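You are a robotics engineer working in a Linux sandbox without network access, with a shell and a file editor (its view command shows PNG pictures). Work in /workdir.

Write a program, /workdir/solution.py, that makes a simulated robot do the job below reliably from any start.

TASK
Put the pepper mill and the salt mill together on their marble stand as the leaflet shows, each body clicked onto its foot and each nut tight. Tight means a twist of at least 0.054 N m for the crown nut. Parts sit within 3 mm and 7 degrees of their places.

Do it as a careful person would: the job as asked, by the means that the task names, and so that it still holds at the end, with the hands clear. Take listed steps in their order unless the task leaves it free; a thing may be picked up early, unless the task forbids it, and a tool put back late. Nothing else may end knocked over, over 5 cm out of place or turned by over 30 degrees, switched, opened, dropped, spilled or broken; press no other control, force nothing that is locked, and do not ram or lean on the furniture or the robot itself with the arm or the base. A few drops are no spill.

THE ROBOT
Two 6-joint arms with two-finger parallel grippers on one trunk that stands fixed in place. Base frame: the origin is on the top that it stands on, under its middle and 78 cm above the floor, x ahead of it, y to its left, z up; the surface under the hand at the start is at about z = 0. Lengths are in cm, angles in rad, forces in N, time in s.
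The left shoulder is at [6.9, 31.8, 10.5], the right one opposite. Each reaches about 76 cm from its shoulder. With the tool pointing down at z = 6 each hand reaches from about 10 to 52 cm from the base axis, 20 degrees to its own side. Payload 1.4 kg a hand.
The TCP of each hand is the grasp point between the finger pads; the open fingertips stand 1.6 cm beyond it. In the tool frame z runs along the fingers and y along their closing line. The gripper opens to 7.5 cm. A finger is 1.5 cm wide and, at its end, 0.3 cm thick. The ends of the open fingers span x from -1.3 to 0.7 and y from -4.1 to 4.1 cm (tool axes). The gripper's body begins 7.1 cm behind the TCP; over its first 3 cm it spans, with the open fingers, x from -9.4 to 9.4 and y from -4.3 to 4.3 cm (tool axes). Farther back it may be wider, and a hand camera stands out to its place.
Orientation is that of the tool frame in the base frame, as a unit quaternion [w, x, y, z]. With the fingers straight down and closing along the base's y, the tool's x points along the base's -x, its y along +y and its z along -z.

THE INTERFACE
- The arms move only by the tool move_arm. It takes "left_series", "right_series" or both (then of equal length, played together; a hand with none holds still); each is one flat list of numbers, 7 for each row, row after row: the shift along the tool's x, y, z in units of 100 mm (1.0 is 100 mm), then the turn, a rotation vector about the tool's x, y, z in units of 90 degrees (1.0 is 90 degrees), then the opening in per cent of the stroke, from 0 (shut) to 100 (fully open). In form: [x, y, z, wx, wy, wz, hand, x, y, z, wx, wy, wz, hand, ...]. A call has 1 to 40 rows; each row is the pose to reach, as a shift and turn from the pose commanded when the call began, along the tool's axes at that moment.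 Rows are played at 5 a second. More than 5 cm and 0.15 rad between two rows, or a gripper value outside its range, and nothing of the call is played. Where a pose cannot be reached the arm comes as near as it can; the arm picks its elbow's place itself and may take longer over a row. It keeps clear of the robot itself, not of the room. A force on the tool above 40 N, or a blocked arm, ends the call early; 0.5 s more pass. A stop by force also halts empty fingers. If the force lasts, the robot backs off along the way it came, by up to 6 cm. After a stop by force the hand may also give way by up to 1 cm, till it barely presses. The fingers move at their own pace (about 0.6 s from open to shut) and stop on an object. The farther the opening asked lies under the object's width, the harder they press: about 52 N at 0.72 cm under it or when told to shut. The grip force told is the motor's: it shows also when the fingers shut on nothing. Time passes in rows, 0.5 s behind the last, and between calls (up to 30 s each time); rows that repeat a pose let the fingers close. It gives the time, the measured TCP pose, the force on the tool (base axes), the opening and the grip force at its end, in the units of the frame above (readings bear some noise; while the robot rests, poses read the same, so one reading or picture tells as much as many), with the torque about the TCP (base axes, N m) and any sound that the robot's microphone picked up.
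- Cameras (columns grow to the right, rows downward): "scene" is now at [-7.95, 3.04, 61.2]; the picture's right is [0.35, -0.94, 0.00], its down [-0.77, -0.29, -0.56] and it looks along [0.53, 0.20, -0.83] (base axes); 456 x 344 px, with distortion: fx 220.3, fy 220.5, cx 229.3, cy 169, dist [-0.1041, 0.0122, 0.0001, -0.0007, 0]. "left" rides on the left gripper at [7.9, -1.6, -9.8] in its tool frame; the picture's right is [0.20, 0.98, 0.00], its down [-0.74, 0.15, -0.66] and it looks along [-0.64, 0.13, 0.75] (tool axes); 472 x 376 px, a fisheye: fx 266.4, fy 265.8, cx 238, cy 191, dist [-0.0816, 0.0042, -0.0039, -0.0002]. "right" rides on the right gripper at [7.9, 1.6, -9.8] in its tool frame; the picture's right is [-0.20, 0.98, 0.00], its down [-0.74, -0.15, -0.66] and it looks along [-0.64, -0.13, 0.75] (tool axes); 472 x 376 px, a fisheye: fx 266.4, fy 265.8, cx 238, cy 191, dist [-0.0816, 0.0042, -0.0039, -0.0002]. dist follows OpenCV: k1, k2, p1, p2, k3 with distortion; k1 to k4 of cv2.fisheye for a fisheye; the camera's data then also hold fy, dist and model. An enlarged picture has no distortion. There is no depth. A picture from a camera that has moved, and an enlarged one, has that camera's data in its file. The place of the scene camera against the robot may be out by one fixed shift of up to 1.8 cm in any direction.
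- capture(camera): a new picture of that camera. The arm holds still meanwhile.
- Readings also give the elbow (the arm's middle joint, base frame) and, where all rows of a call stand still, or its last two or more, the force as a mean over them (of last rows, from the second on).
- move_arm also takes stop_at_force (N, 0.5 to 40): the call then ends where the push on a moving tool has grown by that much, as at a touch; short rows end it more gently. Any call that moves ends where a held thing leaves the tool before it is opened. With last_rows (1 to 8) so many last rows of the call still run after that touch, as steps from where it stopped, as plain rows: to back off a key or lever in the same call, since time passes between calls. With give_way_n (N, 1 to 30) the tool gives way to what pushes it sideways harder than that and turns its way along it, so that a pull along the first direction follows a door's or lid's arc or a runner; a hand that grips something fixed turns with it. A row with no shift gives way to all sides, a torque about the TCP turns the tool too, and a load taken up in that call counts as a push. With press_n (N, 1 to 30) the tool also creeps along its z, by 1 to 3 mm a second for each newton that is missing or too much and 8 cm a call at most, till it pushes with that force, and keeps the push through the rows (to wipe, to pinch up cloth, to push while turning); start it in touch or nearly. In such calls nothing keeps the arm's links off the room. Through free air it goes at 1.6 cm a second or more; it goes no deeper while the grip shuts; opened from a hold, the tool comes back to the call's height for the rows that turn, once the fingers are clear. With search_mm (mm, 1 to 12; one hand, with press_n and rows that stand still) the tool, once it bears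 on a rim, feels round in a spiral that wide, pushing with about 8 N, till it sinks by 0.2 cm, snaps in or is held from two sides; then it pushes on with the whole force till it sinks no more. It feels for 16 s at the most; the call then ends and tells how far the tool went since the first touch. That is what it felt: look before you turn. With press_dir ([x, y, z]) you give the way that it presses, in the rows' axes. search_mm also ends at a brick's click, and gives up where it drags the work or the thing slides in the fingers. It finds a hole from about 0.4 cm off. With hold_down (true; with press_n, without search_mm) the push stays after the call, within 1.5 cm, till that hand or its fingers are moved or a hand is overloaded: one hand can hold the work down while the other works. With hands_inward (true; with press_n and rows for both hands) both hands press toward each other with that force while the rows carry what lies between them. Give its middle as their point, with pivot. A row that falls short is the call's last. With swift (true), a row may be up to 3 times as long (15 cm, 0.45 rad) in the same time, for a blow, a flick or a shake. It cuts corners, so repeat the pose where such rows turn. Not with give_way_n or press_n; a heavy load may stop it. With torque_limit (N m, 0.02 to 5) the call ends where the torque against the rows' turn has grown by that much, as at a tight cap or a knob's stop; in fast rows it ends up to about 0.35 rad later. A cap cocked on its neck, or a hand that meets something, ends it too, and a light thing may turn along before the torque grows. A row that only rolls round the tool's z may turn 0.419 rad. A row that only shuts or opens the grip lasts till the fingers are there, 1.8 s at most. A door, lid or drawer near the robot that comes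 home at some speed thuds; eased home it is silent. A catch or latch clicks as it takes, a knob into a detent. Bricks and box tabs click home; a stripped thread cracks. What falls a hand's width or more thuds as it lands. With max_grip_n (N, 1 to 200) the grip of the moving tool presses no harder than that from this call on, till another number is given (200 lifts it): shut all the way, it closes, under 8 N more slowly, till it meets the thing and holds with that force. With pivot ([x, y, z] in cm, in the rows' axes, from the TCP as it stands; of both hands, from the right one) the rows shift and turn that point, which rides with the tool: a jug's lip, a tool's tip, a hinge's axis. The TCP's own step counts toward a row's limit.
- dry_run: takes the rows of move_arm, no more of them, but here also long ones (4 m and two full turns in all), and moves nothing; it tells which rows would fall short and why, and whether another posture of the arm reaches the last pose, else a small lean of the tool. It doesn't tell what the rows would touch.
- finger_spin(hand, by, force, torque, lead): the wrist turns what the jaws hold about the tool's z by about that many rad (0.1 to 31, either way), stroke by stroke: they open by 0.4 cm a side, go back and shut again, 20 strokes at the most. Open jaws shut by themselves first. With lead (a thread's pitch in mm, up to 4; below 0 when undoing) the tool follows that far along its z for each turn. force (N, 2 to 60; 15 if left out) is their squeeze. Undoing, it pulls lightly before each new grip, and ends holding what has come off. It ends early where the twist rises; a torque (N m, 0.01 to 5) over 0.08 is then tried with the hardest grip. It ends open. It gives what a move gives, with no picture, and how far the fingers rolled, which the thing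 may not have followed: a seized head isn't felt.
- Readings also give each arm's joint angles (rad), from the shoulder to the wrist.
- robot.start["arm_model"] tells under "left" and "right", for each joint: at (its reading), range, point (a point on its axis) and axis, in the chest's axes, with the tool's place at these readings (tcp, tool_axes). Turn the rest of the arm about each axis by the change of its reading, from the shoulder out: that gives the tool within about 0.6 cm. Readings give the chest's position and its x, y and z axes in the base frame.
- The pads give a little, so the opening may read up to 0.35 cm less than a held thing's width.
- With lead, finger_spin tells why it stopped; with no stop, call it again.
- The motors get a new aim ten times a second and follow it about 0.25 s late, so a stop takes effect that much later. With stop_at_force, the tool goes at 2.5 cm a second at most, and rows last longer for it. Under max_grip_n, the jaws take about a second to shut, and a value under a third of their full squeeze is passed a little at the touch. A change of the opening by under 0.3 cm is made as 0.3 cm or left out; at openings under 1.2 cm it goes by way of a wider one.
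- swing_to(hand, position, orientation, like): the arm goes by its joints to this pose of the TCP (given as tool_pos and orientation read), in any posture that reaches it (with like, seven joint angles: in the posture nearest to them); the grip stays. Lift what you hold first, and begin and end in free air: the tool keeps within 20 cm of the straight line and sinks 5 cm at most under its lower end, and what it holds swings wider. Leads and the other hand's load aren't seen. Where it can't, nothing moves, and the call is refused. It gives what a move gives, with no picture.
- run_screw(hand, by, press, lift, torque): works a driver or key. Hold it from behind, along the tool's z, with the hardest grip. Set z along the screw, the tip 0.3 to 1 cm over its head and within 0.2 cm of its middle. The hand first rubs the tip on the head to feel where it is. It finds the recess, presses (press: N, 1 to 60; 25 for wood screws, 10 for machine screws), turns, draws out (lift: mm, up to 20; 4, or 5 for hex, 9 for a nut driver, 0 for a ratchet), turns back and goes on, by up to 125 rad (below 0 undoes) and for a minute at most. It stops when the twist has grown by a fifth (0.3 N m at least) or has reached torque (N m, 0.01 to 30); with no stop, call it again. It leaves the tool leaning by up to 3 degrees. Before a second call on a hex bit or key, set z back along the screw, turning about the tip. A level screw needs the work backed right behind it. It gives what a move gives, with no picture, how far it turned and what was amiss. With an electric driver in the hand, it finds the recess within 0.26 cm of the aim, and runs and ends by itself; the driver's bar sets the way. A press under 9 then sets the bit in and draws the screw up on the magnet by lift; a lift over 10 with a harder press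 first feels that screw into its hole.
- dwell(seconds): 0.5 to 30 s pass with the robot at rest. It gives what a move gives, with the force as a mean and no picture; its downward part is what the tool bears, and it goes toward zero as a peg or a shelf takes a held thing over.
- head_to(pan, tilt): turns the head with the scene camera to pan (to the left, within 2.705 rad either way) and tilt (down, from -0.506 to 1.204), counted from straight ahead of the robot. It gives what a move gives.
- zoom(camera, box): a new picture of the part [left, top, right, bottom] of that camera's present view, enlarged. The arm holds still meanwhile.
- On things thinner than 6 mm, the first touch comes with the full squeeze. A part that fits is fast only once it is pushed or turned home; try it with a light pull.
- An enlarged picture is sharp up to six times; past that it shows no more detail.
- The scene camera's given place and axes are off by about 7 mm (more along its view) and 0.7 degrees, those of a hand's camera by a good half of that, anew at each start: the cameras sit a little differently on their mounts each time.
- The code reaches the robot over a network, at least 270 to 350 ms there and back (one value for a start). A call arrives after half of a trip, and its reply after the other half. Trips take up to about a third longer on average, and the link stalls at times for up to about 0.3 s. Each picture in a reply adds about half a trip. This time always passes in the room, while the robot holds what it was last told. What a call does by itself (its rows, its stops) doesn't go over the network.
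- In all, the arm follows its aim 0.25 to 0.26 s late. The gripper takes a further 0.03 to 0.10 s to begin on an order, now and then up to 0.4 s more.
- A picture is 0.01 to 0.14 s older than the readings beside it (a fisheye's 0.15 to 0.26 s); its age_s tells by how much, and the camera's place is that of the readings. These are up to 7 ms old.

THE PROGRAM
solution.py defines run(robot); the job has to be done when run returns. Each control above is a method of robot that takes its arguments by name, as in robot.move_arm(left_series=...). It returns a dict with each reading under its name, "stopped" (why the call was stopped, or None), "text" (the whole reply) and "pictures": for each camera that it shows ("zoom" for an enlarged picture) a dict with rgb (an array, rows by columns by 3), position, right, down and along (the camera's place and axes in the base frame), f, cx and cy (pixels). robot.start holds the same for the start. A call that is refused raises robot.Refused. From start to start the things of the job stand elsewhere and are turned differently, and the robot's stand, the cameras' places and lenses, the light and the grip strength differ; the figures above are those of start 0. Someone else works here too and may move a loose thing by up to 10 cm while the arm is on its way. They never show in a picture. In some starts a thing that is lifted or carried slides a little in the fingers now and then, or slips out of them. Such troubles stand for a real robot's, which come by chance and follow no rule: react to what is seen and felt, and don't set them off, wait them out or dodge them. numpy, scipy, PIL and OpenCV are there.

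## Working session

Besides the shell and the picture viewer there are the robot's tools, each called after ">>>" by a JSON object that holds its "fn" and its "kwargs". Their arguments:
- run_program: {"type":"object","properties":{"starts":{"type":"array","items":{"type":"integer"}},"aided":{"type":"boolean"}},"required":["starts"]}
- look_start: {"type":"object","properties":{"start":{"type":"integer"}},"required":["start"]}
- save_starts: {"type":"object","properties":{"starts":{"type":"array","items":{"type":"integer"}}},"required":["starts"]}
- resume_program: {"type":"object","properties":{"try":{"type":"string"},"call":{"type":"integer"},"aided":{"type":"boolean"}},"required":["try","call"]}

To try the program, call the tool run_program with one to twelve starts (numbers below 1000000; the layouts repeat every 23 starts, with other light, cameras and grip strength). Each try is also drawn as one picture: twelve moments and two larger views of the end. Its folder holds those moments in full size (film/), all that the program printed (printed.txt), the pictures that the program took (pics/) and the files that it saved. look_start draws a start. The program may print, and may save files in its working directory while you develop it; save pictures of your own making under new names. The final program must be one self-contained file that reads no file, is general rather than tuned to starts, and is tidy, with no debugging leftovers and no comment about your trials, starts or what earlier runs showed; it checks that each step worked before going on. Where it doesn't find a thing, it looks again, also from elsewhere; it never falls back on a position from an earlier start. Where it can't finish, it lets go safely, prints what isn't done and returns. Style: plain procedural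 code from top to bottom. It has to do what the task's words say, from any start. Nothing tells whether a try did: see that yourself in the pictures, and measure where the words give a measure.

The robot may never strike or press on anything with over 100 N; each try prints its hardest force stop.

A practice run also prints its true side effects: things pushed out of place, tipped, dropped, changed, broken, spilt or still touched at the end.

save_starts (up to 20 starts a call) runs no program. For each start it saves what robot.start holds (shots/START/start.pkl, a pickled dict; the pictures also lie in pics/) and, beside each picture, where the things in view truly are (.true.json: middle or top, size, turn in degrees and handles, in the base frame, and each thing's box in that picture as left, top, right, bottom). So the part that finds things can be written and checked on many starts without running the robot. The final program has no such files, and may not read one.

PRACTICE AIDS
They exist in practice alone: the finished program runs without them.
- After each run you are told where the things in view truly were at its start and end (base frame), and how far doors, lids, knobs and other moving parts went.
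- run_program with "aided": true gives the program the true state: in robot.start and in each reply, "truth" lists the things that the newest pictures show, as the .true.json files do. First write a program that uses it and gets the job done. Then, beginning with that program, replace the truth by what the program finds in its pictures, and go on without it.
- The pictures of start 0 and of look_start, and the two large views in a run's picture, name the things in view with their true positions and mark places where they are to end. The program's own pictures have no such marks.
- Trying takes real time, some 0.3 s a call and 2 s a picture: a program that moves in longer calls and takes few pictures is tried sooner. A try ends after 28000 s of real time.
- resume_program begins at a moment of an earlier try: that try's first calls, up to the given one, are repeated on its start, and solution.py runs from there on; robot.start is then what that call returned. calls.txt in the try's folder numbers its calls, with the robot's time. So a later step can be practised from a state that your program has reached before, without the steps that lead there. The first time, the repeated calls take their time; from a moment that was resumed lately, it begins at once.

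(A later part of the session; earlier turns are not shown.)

>>> {"fn": "run_program", "kwargs": {"starts": [2,8,13,19]}}

```text
start 2: the program ran to its end; ended at 66 s after 35 calls; force stops 0; side effects: none; picture: runs/009_start2/film.png
truly, at the start (base frame, cm): pepper mill foot middle [30.0, 56.2, 4.6], turned -90.0 degrees; silver cone shaft middle [39.5, 48.8, 10.6], turned -90.0 degrees; silver burr ring middle [21.0, 64.7, 4.9], turned -90.0 degrees; mill spring middle [23.5, 58.7, 5.0], turned -90.0 degrees; pepper mill head middle [38.5, 64.4, 5.3], turned -90.0 degrees; salt mill foot middle [21.5, 20.7, 4.6], turned -90.0 degrees; white cone shaft middle [30.7, 20.0, 10.6], turned -90.0 degrees; white burr ring middle [21.5, 29.7, 4.9], turned -90.0 degrees; salt mill head middle [30.0, 64.4, 5.3], turned -90.0 degrees; pepper mill body middle [38.5, 56.2, 7.7], turned -90.0 degrees; salt mill body middle [38.5, 20.0, 7.7], turned -90.0 degrees; crown nut middle [18.3, 53.2, 4.4], turned -90.0 degrees; potato piece middle [40.7, -28.1, 3.7], turned -82.0 degrees; potato piece middle [41.1, -32.0, 3.9], turned -90.0 degrees; potato piece middle [38.3, -32.7, 3.3], turned -90.0 degrees; wooden bowl middle [36.8, -32.9, 4.2], turned -90.0 degrees
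truly, at the end (base frame, cm): pepper mill foot middle [30.0, 56.2, 4.6], turned -90.0 degrees; silver cone shaft middle [39.5, 48.8, 10.6], turned -90.0 degrees; silver burr ring middle [21.0, 64.7, 4.9], turned -90.0 degrees; mill spring middle [23.5, 58.7, 5.0], turned -90.0 degrees; pepper mill head middle [38.5, 64.4, 5.3], turned -90.0 degrees; salt mill foot middle [21.5, 20.7, 4.6], turned -90.0 degrees; white cone shaft middle [30.7, 20.0, 10.6], turned -90.0 degrees; white burr ring middle [21.5, 29.7, 4.9], turned -90.0 degrees; mill spring middle [23.5, 53.2, 5.0], turned -90.0 degrees; salt mill head middle [30.0, 64.4, 5.3], turned -90.0 degrees; pepper mill body middle [38.5, 56.2, 7.7], turned -90.0 degrees; crown nut middle [18.3, 58.7, 4.4], turned -90.0 degrees; salt mill body middle [38.5, 20.0, 7.7], turned -90.0 degrees; crown nut middle [18.3, 53.2, 4.4], turned -90.0 degrees; potato piece middle [40.7, -28.1, 3.7], turned -82.0 degrees; potato piece middle [41.1, -32.0, 3.9], turned -90.0 degrees
[13 27s] sight pred miss [1.05 2.32 0.32] after [-0.39  1.31 -1.34] [0.78 2.99 5.6 ] stand [33.94 33.71  5.72] cpu 0.2
[15 31s] sight pred miss [-0.72  1.29 -0.5 ] after [-0.72  1.29 -0.5 ] [-0.64  1.76  3.15] stand [33.94 33.71  5.72] cpu 0.2
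[17 35s] sight pred miss [-0.97  1.04 -0.89] after [-0.97  1.04 -0.89] [-0.49 -3.3   1.19] stand [33.94 33.71  5.72] cpu 0.1
[19 38s] sight pred miss [-0.37  0.86 -1.21] after [-0.37  0.86 -1.21] [-1.11  1.48  3.59] stand [33.94 33.71  5.72] cpu 0.2
[21 42s] sight pred miss [-0.54  1.32 -0.66] after [-0.54  1.32 -0.66] [-1.19  2.27  2.04] stand [33.94 33.71  5.72] cpu 0.2
[23 46s] sight FAILED
[25 50s] sight FAILED
[27 53s] sight pred miss [-0.28  1.25 -0.91] after [-0.28  1.25 -0.91] [-0.58  1.27  3.67] stand [33.94 33.71  5.72] cpu 0.2
[27 53s] mount [ 7.46 -1.21 -9.76] errors [ 0.16  0.13  0.34  0.35 -0.28  0.04  0.    0.33  0.09 -0.    0.02 -0.02  0.    0.04  0.03 -0.   -0.01  0.01]
[27 53s] [-0.39  1.31 -1.34] [0.78 2.99 5.6 ]
[27 53s] [-0.72  1.29 -0.5 ] [-0.64  1.76  3.15]
[27 53s] [-0.97  1.04 -0.89] [-0.49 -3.3   1.19]
[27 53s] [-0.37  0.86 -1.21] [-1.11  1.48  3.59]
[27 53s] [-0.54  1.32 -0.66] [-1.19  2.27  2.04]
[27 53s] [-0.28  1.25 -0.91] [-0.58  1.27  3.67]

start 8: the program ran to its end; ended at 59 s after 31 calls; force stops 0; side effects: none; picture: runs/009_start8/film.png
truly, at the start (base frame, cm): pepper mill foot middle [35.0, 41.2, 4.6], turned -90.0 degrees; silver cone shaft middle [44.5, 33.8, 10.6], turned -90.0 degrees; silver burr ring middle [26.0, 49.7, 4.9], turned -90.0 degrees; mill spring middle [28.5, 43.7, 5.0], turned -90.0 degrees; pepper mill head middle [43.5, 49.4, 5.3], turned -90.0 degrees; salt mill foot middle [26.5, 5.7, 4.6], turned -90.0 degrees; white cone shaft middle [35.7, 5.0, 10.6], turned -90.0 degrees; white burr ring middle [26.5, 14.7, 4.9], turned -90.0 degrees; mill spring middle [28.5, 38.2, 5.0], turned -90.0 degrees; salt mill head middle [35.0, 49.4, 5.3], turned -90.0 degrees; pepper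 mill body middle [43.5, 41.2, 7.7], turned -90.0 degrees; crown nut middle [23.3, 43.7, 4.4], turned -90.0 degrees; salt mill body middle [43.5, 5.0, 7.7], turned -90.0 degrees; crown nut middle [23.3, 38.2, 4.4], turned -90.0 degrees; butter wrapper middle [38.0, -31.1, 3.1], its own corners [[36.8, -29.0, 3.0], [35.9, -32.3, 3.1], [39.1, -33.2, 3.1], [40.0, -29.9, 3.0]], 100% lying open; small glass bowl middle [38.1, -30.9, 2.1], turned -90.0 degrees
truly, at the end (base frame, cm): pepper mill foot middle [35.0, 41.2, 4.6], turned -90.0 degrees; silver cone shaft middle [44.5, 33.8, 10.6], turned -90.0 degrees; silver burr ring middle [26.0, 49.7, 4.9], turned -90.0 degrees; mill spring middle [28.5, 43.7, 5.0], turned -90.0 degrees; pepper mill head middle [43.5, 49.4, 5.3], turned -90.0 degrees; salt mill foot middle [26.5, 5.7, 4.6], turned -90.0 degrees; white cone shaft middle [35.7, 5.0, 10.6], turned -90.0 degrees; white burr ring middle [26.5, 14.7, 4.9], turned -90.0 degrees; mill spring middle [28.5, 38.2, 5.0], turned -90.0 degrees; salt mill head middle [35.0, 49.4, 5.3], turned -90.0 degrees; pepper mill body middle [43.5, 41.2, 7.7], turned -90.0 degrees; crown nut middle [23.3, 43.7, 4.4], turned -90.0 degrees; salt mill body middle [43.5, 5.0, 7.7], turned -90.0 degrees; crown nut middle [23.3, 38.2, 4.4], turned -90.0 degrees; butter wrapper middle [38.0, -31.1, 3.1], its own corners [[36.8, -29.0, 3.0], [35.9, -32.3, 3.1], [39.1, -33.2, 3.1], [40.0, -29.9, 3.0]], 100% lying open; small glass bowl middle [38.1, -30.9, 2.1], turned -90.0 degrees
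[9 20s] sight pred miss [-0.26 -0.24  0.56] after [-0.26 -0.24  0.56] [ 0.76 -0.97 -1.61] stand [40.57 20.27  5.6 ] cpu 0.1
[11 24s] sight pred miss [-0.58 -0.38  0.41] after [-0.58 -0.38  0.41] [ 0.9  -0.66 -1.57] stand [40.57 20.27  5.6 ] cpu 0.2
[13 27s] sight pred miss [-0.49  0.55  0.22] after [-0.49  0.55  0.22] [ 1.61 -1.09 -0.98] stand [40.57 20.27  5.6 ] cpu 0.2
[15 31s] sight pred miss [-0.26 -0.05  0.15] after [-0.26 -0.05  0.15] [ 0.89 -2.03 -1.67] stand [40.57 20.27  5.6 ] cpu 0.2
[17 35s] sight pred miss [-0.21 -0.79  0.5 ] after [-0.21 -0.79  0.5 ] [ 0.42 -0.86 -1.89] stand [40.57 20.27  5.6 ] cpu 0.2
[19 38s] sight pred miss [-0.57 -0.37  0.27] after [-0.57 -0.37  0.27] [ 0.2  -0.99 -1.76] stand [40.57 20.27  5.6 ] cpu 0.2
[21 42s] sight pred miss [-0.47 -0.    0.52] after [-0.47 -0.    0.52] [ 1.17 -1.81 -1.44] stand [40.57 20.27  5.6 ] cpu 0.3
[23 46s] sight pred miss [-0.09 -0.22  0.37] after [-0.09 -0.22  0.37] [ 0.73 -1.64 -1.88] stand [40.57 20.27  5.6 ] cpu 0.3
[23 46s] mount [  7.71  -1.57 -10.65] errors [0. 0. 0. 0. 0. 0. 0. 0. 0. 0. 0. 0. 0. 0. 0. 0. 0. 0.]
[23 46s] [-0.26 -0.24  0.56] [ 0.76 -0.97 -1.61]
[23 46s] [-0.58 -0.38  0.41] [ 0.9  -0.66 -1.57]
[23 46s] [-0.49  0.55  0.22] [ 1.61 -1.09 -0.98]
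[23 46s] [-0.26 -0.05  0.15] [ 0.89 -2.03 -1.67]
[23 46s] [-0.21 -0.79  0.5 ] [ 0.42 -0.86 -1.89]
[23 46s] [-0.57 -0.37  0.27] [ 0.2  -0.99 -1.76]
[23 46s] [-0.47 -0.    0.52] [ 1.17 -1.81 -1.44]
[23 46s] [-0.09 -0.22  0.37] [ 0.73 -1.64 -1.88]

start 13: the program crashed; ended at 19 s after 9 calls; force stops 0; side effects: none; picture: runs/009_start13/film.png
truly, at the start (base frame, cm): pepper mill foot middle [35.0, 46.2, 4.6], turned -90.0 degrees; silver cone shaft middle [44.5, 40.3, 10.7], turned -90.0 degrees; silver burr ring middle [26.0, 54.7, 4.9], turned -90.0 degrees; mill spring middle [28.5, 48.7, 5.0], turned -90.0 degrees; pepper mill head middle [43.5, 54.4, 5.3], turned -90.0 degrees; salt mill foot middle [26.5, 10.7, 4.6], turned -90.0 degrees; white cone shaft middle [35.7, 10.0, 10.6], turned -90.0 degrees; white burr ring middle [26.5, 19.7, 4.9], turned -90.0 degrees; mill spring middle [28.5, 43.2, 5.0], turned -90.0 degrees; salt mill head middle [35.0, 54.4, 5.3], turned -90.0 degrees; pepper mill body middle [43.5, 46.2, 7.7], turned -90.0 degrees; crown nut middle [23.3, 48.7, 4.4], turned -90.0 degrees; salt mill body middle [43.5, 10.0, 7.7], turned -90.0 degrees; crown nut middle [23.3, 43.2, 4.4], turned -90.0 degrees; butter wrapper middle [38.0, -26.1, 3.1], its own corners [[36.8, -24.0, 3.0], [35.9, -27.3, 3.1], [39.1, -28.2, 3.1], [40.0, -24.9, 3.0]], 100% lying open; small glass bowl middle [38.1, -25.9, 2.1], turned -90.0 degrees
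truly, at the end (base frame, cm): pepper mill foot middle [35.0, 46.2, 4.6], turned -90.0 degrees; silver cone shaft middle [44.5, 40.3, 10.7], turned -90.0 degrees; silver burr ring middle [26.0, 54.7, 4.9], turned -90.0 degrees; mill spring middle [28.5, 48.7, 5.0], turned -90.0 degrees; pepper mill head middle [43.5, 54.4, 5.3], turned -90.0 degrees; salt mill foot middle [26.5, 10.7, 4.6], turned -90.0 degrees; white cone shaft middle [35.7, 10.0, 10.6], turned -90.0 degrees; white burr ring middle [26.5, 19.7, 4.9], turned -90.0 degrees; mill spring middle [28.5, 43.2, 5.0], turned -90.0 degrees; salt mill head middle [35.0, 54.4, 5.3], turned -90.0 degrees; pepper mill body middle [43.5, 46.2, 7.7], turned -90.0 degrees; crown nut middle [23.3, 48.7, 4.4], turned -90.0 degrees; salt mill body middle [43.5, 10.0, 7.7], turned -90.0 degrees; crown nut middle [23.3, 43.2, 4.4], turned -90.0 degrees; butter wrapper middle [38.0, -26.1, 3.1], its own corners [[36.8, -24.0, 3.0], [35.9, -27.3, 3.1], [39.1, -28.2, 3.1], [40.0, -24.9, 3.0]], 100% lying open; small glass bowl middle [38.1, -25.9, 2.1], turned -90.0 degrees
Traceback (most recent call last):
  File "solution.py", line 760, in run
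    get_ready(Tap(robot));say('mount',S.mount.pos,'errors',S.errors/ERROR_SPREAD)
    ~~~~~~~~~^^^^^^^^^^^^
  File "solution.py", line 702, in get_ready
    calibrate_mount()
    ~~~~~~~~~~~~~~~^^
  File "solution.py", line 611, in calibrate_mount
    raise Trouble('the fingers were not seen clearly')
<run_path>.Trouble: the fingers were not seen clearly

start 19: the program ran to its end; ended at 80 s after 43 calls; force stops 0; side effects: none; picture: runs/009_start19/film.png
truly, at the start (base frame, cm): pepper mill foot middle [30.0, 46.2, 4.6], turned -90.0 degrees; silver cone shaft middle [39.5, 38.8, 10.6], turned -90.0 degrees; silver burr ring middle [21.0, 54.7, 4.9], turned -90.0 degrees; mill spring middle [23.5, 48.7, 5.0], turned -90.0 degrees; pepper mill head middle [38.5, 54.4, 5.3], turned -90.0 degrees; salt mill foot middle [21.5, 10.7, 4.6], turned -90.0 degrees; white cone shaft middle [30.7, 10.0, 10.6], turned -90.0 degrees; white burr ring middle [21.5, 19.7, 4.9], turned -90.0 degrees; mill spring middle [23.5, 43.2, 5.0], turned -90.0 degrees; salt mill head middle [30.0, 54.4, 5.3], turned -90.0 degrees; pepper mill body middle [38.5, 46.2, 7.7], turned -90.0 degrees; crown nut middle [18.3, 48.7, 4.4], turned -90.0 degrees; salt mill body middle [38.5, 10.0, 7.7], turned -90.0 degrees; crown nut middle [18.3, 43.2, 4.4], turned -90.0 degrees; small glass bowl middle [42.1, -26.6, 2.1], turned -90.0 degrees; pepper mill head middle [50.8, -29.0, 16.0], turned to 0.0 degrees (shut 0.0, open 360.0)
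truly, at the end (base frame, cm): pepper mill foot middle [30.0, 46.2, 4.6], turned -90.0 degrees; silver cone shaft middle [39.5, 38.8, 10.6], turned -90.0 degrees; silver burr ring middle [21.0, 54.7, 4.9], turned -90.0 degrees; mill spring middle [23.5, 48.7, 5.0], turned -90.0 degrees; pepper mill head middle [38.5, 54.4, 5.3], turned -90.0 degrees; salt mill foot middle [21.5, 10.7, 4.6], turned -90.0 degrees; white cone shaft middle [30.7, 10.0, 10.6], turned -90.0 degrees; white burr ring middle [21.5, 19.7, 4.9], turned -90.0 degrees; mill spring middle [23.5, 43.2, 5.0], turned -90.0 degrees; salt mill head middle [30.0, 54.4, 5.3], turned -90.0 degrees; pepper mill body middle [38.5, 46.2, 7.7], turned -90.0 degrees; crown nut middle [18.3, 48.7, 4.4], turned -90.0 degrees; salt mill body middle [38.5, 10.0, 7.7], turned -90.0 degrees; crown nut middle [18.3, 43.2, 4.4], turned -90.0 degrees; small glass bowl middle [42.1, -26.6, 2.1], turned -90.0 degrees; pepper mill head middle [50.8, -29.0, 16.0], turned to 0.0 degrees (shut 0.0, open 360.0)
truly, parts that move: pepper mill head turns from 0 (shut) to 360 (open) degrees: 0 at the start, 0 to 0 on the way, 0 at the end
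[21 40s] sight pred miss [1.1  2.3  1.67] after [-0.16  1.72  0.34] [-1.26  0.06 -1.19] stand [34.08 22.5   5.7 ] cpu 0.2
[23 44s] sight pred miss [-0.54  1.48 -0.4 ] after [-0.34  0.12 -0.36] [-1.64 -0.47 -0.79] stand [33.96 22.86  5.73] cpu 0.2
[25 48s] sight pred miss [0.22 1.65 0.52] after [-0.19  0.83 -0.21] [-1.42  0.12 -0.78] stand [33.82 23.25  5.85] cpu 0.2
[27 51s] sight pred miss [ 0.05  0.5  -0.22] after [0.27 0.66 0.46] [-1.56 -0.45 -0.83] stand [33.67 23.32  5.54] cpu 0.2
[29 55s] sight pred miss [-0.23 -0.2   0.3 ] after [ 0.17 -0.18  0.46] [-0.01 -0.11 -0.06] stand [32.89 23.93  5.59] cpu 0.3
[31 58s] sight pred miss [-0.17 -0.03  0.48] after [-0.42 -0.01  0.19] [-0.07  0.42  0.23] stand [32.88 23.92  5.64] cpu 0.3
[33 63s] sight pred miss [-0.45  0.16 -0.33] after [0.13 0.03 0.06] [-0.59 -0.5  -0.38] stand [32.38 24.03  6.33] cpu 0.4
[35 66s] sight pred miss [ 0.32 -0.19  0.21] after [ 0.2  -0.12  0.1 ] [ 0.09 -0.09 -0.16] stand [32.81 25.79  6.21] cpu 0.6
[35 66s] mount [ 7.74 -1.37 -9.97] errors [-0.43 -0.93  0.72  1.14  0.08  0.34  1.07 -0.29  0.57 -0.88 -0.43 -0.54  1.56 -0.1   0.69  0.12  2.35 -0.64]
[35 66s] [-0.06  0.04  0.1 ] [-0.12 -0.1  -0.02]
[35 66s] [ 0.08  0.02 -0.27] [ 0.48 -0.58  0.29]
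[35 66s] [-0.07  0.03 -0.09] [ 0.08 -0.03  0.36]
[35 66s] [ 0.02 -0.05 -0.01] [-0.25  0.13 -0.27]
[35 66s] [-0.01  0.06  0.02] [ 0.23  0.37 -0.  ]
[35 66s] [-0.06 -0.02  0.04] [-0.    0.5   0.45]
[35 66s] [-0.04  0.06  0.02] [-0.16 -0.25 -0.18]
[35 66s] [ 0.2  -0.12  0.1 ] [ 0.09 -0.09 -0.16]
```

```bash
cd /workdir; ls; ls src dev runs; wc -l src/*.py
```

```text
__pycache__
dev
pics
runs
shots
solution.py
src
start0
dev:
a.png
b.png
base.py
cal0.py
cal8.pkl
fing.py
grid.py
hooks.py
kfit.py
kin.py
m0.png
m1.png
m2.png
mk.sh
mont.py
prof.py
replay.py
t_cal.py
t_fric.py
v0.py
v1.py

runs:
004_start8
005_start8
006_start8
007_start0
007_start3
008_start3
009_start13
009_start19
009_start2
009_start8

src:
1_base.py
2_arm.py
3_sight.py
4_survey.py
  124 src/1_base.py
  159 src/2_arm.py
  291 src/3_sight.py
  133 src/4_survey.py
  707 total
```

```bash
cd /workdir; cat src/1_base.py src/2_arm.py
```

```text
"""Assemble the pepper mill and the salt mill on their marble stand with the left arm.

The arm is calibrated against the stand, every part is found by matching its outline in
the hand camera's pictures, and each one is steered onto its mill by sight.
Lengths are in cm, angles in rad.
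"""
from types import SimpleNamespace

import cv2
import numpy as np
from scipy.optimize import least_squares
from scipy.spatial import ConvexHull
from scipy.spatial.transform import Rotation

UP = np.array([0.0, 0.0, 1.0])
DEG = np.pi / 180

# Sections of the turned parts as (radius, height), anticlockwise.
PROFILE = {
    'foot': [(.65, 0), (2.5, 0), (2.5, 1.3), (1.99, 1.3), (1.99, 1.75), (1.88, 1.9), (1.75, 1.9),
             (1.68, 1.8), (1.68, .4), (.65, .4)],
    'shaft': [(0, 0), (.4, 0), (.4, 1.1), (1.1, 1.1), (1.1, 1.42), (.7, 3.1), (.3, 3.1), (.3, 12.7),
              (.27, 12.7), (.27, 13.9), (.2, 14), (0, 14)],
    'ring': [(1.2, 0), (1.6, 0), (1.6, 2.5), (1.5, 2.6), (1.3, 2.6), (1.2, 2.5)],
    'spring': [(.44, 0), (.58, 0), (.58, 2.8), (.44, 2.8)],
    'body': [(2.05, 0), (2.5, 0), (2.5, 1), (2.43, 1.14), (2.5, 1.6), (2.44, 2.6), (2.19, 4), (2.06, 5.3),
             (2.2, 6.3), (2.42, 7.4), (2.33, 7.9), (2.28, 8.2), (1.77, 8.2), (1.65, 1)],
    'head': [(.35, 0), (1.5, 0), (1.57, .48), (2.02, .58), (2.41, 1.05), (2.55, 1.63), (2.43, 2.27),
             (2.04, 2.82), (1.26, 3.2), (.35, 3.3)],
    'nut': [(0, 0), (.84, 0), (.84, 1.02), (.72, 1.33), (.38, 1.52), (0, 1.6)],
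    'holder': [(.6, 0), (1.5, 0), (1.5, 1.15), (1.42, 1.25), (.6, 1.25)],
    'rim': [(2.67, 0), (2.87, 0), (2.87, .4), (2.67, .4)],
}
PROFILE = {kind: np.array(points, float) for kind, points in PROFILE.items()}

# The stand's frame lies in the middle of its top, with the labels at -x and pepper at +y.
STAND_HALF = (4.6, 9.0)
STAND_THICK = 2.0
SEAT_Y = {'pepper': 4.8, 'salt': -4.8}
LABEL_X, LABEL_HALF = -3.8, (0.64, 2.56)
BLOCK_THICK = 3.6

# Sections of a finger in the tool frame: z, x from, x to, inner face, outer face.
FINGER = np.array([(1.6, .35, -.36, 0, .3), (.6, .45, -1.14, -.05, .39), (-.6, .48, -2.17, -.02, .57),
                   (-2, .57, -3.47, .07, .92), (-4, .72, -5.23, .18, 1.64), (-6, .78, -7.98, .2, 2.45)])
FULL_OPENING = 7.5

S = SimpleNamespace()


class Trouble(Exception):
    """A step could not be done."""


# ---------------------------------------------------------------- geometry

def unit(v):
    return v / (np.linalg.norm(v, axis=-1, keepdims=True) + 1e-12)


def rot(vector):
    return cv2.Rodrigues(np.asarray(vector, float))[0]


def rotvec(R):
    return Rotation.from_matrix(R).as_rotvec()


def squared_up(R):
    U, _, V = np.linalg.svd(R)
    return U @ V


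def swing(a, b):
    """The smallest rotation that takes direction a to direction b."""
    axis = np.cross(a, b)
    return rot(unit(axis) * np.arctan2(np.linalg.norm(axis), a @ b))


def tool_axes(heading, tilt):
    """Fingers down, their tips leaning by tilt toward heading; the camera is behind them."""
    return rot(UP * heading) @ rot([0, -tilt, 0]) @ np.diag([-1.0, 1.0, -1.0])


def thing(kind, pos, R=None, **more):
    return SimpleNamespace(kind=kind, pos=np.array(pos, float), R=np.eye(3) if R is None else R, **more)


def height(kind):
    return PROFILE[kind][:, 1].max()


def radius(kind):
    return PROFILE[kind][:, 0].max()


def on_axis(part, h):
    return part.pos + h * part.R[:, 2]


def lean(part):
    return np.arccos(np.clip(part.R[2, 2], -1, 1))


def flat_distance(a, b):
    return np.linalg.norm((np.asarray(a) - b)[..., :2], axis=-1)


def seat(mill):
    return S.stand.pos + SEAT_Y[mill] * S.stand.R[:, 1]


def board_z():
    return S.stand.pos[2] - STAND_THICK


def finger_corners(width, side, grown=0.0):
    """Corners of one finger's sections in the tool frame."""
    return np.array([[(x, side * (width / 2 + y), z + grown)
                      for x, y in ((x0 + grown, y0 - grown), (x0 + grown, y1 + grown),
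                                   (x1 - grown, y1 + grown), (x1 - grown, y0 - grown))]
                     for z, x0, x1, y0, y1 in FINGER])


# ---------------------------------------------------------------- the arm

JOINTS = [0, 1, 3, 4, 5, 6]
# A joint stays put until its aim is this far away; the elbow also droops a little.
FRICTION = np.array([.0075, .0135, .0195, .017, .014, .017])
DROOP = np.array([0, 0, .003, 0, 0, 0])
# Spread of the arm's unknown errors: joint zeros, sag per N m, tool shift and turn, base tilt.
ERROR_SPREAD = np.array([.04] * 6 + [.004, .008, .012, .012] + [.1] * 3 + [.008] * 3 + [.004] * 2)
LINK_WEIGHT = np.array([14.4, 9.6, 4.6, 3.9, 6.9])


def learn_arm(start):
    model = start['arm_model']['left']
    chest_axes = np.array(start['chest axes'], float).T
    chest = np.array(start['chest position'], float)
    S.arm = SimpleNamespace(
        points=np.array(model['point'])[JOINTS] @ chest_axes.T + chest,
        axes=unit(np.array(model['axis'])[JOINTS] @ chest_axes.T),
        at=np.array(model['at'])[JOINTS], limits=np.array(model['range'])[JOINTS],
        tcp=chest_axes @ model['tcp'] + chest, R=squared_up(chest_axes @ np.array(model['tool_axes']).T))
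    S.errors = np.zeros(len(ERROR_SPREAD))
    S.opening = FULL_OPENING
    take_reading(start)
    S.aim = S.q.copy()


def chain(q):
    """Tool place, tool axes, joint points and joint axes of an arm without errors."""
    R, shift, points, axes = np.eye(3), np.zeros(3), [], []
    for point, axis, turn in zip(S.arm.points, S.arm.axes, q - S.arm.at):
        points.append(R @ point + shift)
        axes.append(R @ axis)
        R = R @ rot(axis * turn)
        shift = points[-1] - R @ point
    return R @ S.arm.tcp + shift, R @ S.arm.R, np.array(points), np.array(axes)


def jacobian(q, point=None):
    P, _, points, axes = chain(q)
    return np.vstack([np.cross(axes, (P if point is None else point) - points).T, axes.T])


def tool_pose(q=None, errors=None):
    """Where the tool truly is at these joint readings."""
    q = S.q if q is None else q
    errors = S.errors if errors is None else errors
    _, R, points, axes = chain(q)
    middles = np.vstack([(points[1:4] + points[2:5]) / 2, points[5], points[5] + 4 * R[:, 2]])
    bent = q + errors[:6]
    for j in range(1, 5):
        arm = LINK_WEIGHT[j - 1:] @ (middles[j - 1:] - points[j]) / 100
        bent[j] += errors[5 + j] * (axes[j, 1] * arm[0] - axes[j, 0] * arm[1])
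    P, R = chain(bent)[:2]
    level, base = rot([errors[16], errors[17], 0]), S.arm.points[0]
    return level @ (P + R @ errors[10:13] - base) + base, level @ R @ rot(errors[13:16])


def joints_for(P, R, near, pose_of=tool_pose):
    """Joint readings that put the tool at this pose, or None if there are none near by."""
    q = near.copy()
    for _ in range(25):
        p, r = pose_of(q)[:2]
        miss = np.r_[P - p, rotvec(R @ r.T)]
        if np.abs(miss * [1, 1, 1, 10, 10, 10]).max() < 0.003:
            return q
        step = np.linalg.lstsq(jacobian(q), miss, rcond=1e-5)[0]
        q = q + step * min(1, 0.5 / np.abs(step).max())
    return None


def joint_room(q):
    return -1.0 if q is None else min((q - S.arm.limits[:, 0]).min(), (S.arm.limits[:, 1] - q).min())


def posture_for(P, R):
    """Joint readings for a pose, from the ordinary elbow-up posture."""
    out = P - 15 * R[:, 2] - S.arm.points[0]
    return joints_for(P, R, np.array([np.arctan2(out[1], out[0]) * S.arm.axes[0, 2], -0.1, 1.8, 1.0, 1.57, 0]))


def take_reading(reply):
    """Keep a reply; the finer position reading sharpens the rounded joint angles."""
    q = np.array(reply['left_joint angles'])[JOINTS]
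    J = jacobian(q)[:3]
    miss = np.array(reply['left_tool_pos']) - chain(q)[0]
    S.q = q + J.T @ np.linalg.solve(J @ J.T + 100 * np.eye(3), miss)
    S.width = reply['left_gripper_width']
    S.text = reply['text']


def reset_aim():
    """Tell the arm to stay where it is, so that its aim is known again."""
    P, R = chain(S.q)[:2]
    x, y, z, w = Rotation.from_matrix(R).as_quat()
    S.aim = S.q.copy()
    take_reading(S.robot.swing_to(hand='left', position=P.tolist(), orientation=[w, x, y, z]))


def play(aims, openings=None, **options):
    """Send joint aims as rows. Returns why the arm stopped early, or None."""
    openings = [S.opening] * len(aims) if openings is None else openings
    for first in range(0, len(aims), 40):
        P0, R0 = chain(S.aim)[:2]
        rows = []
        for aim, opening in zip(aims[first:first + 40], openings[first:first + 40]):
            P, R = chain(aim)[:2]
            rows += [*(R0.T @ (P - P0) / 10), *(rotvec(R0.T @ R) / (90 * DEG)),
                     np.clip(100 * opening / FULL_OPENING, 0, 100)]
        reply = S.robot.move_arm(left_series=[float(v) for v in rows], **options)
        S.aim, S.opening = aim.copy(), opening
        take_reading(reply)
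        if reply['stopped']:
            reset_aim()
            return reply['stopped']
    return None


def aims_along(postures):
    """Aims that lead each joint by its friction, so that it follows these postures."""
    lead = np.clip((S.aim - S.q + DROOP) / FRICTION, -1, 1)
    aims, last = [], S.q
    for q in postures:
        lead = np.clip(lead + (q - last) / 0.001, -1, 1)
        aims.append(np.clip(q + lead * FRICTION - DROOP, S.arm.limits[:, 0] + 1e-3, S.arm.limits[:, 1] - 1e-3))
        last = q
    return aims


def postures_along(poses, step, about=None):
    """Postures on straight lines through the poses, easing in and out of each leg.

    The point `about` (tool frame) is the one that moves straight.
    """
    about = np.zeros(3) if about is None else about
    q, (P0, R0), postures = S.q, tool_pose(), []
    for P1, R1 in poses:
        a, b, turn = P0 + R0 @ about, P1 + R1 @ about, rotvec(R1 @ R0.T)
        count = int(np.ceil(1.5 * max(np.linalg.norm(P1 - P0) / step, np.linalg.norm(turn) / 0.115))) + 1
        for u in np.arange(1, count + 1) / count:
            u = u * u * (3 - 2 * u)
            R = rot(turn * u) @ R0
            q = joints_for(a + u * (b - a) - R @ about, R, q)
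            if joint_room(q) < -0.03:
                raise Trouble('a pose is out of reach')
            postures.append(q)
        P0, R0 = P1, R1
    return postures


def move(*poses, step=3.0, opening=None, about=None):
    aims = aims_along(postures_along(poses, step, about))
    return play(aims, None if opening is None else [opening] * len(aims))


def set_jaws(opening, rows=2, **options):
    """Open or shut the jaws with the joints resting in the middle of their friction."""
    return play([S.q - DROOP] * rows, [opening] * rows, **options)
```

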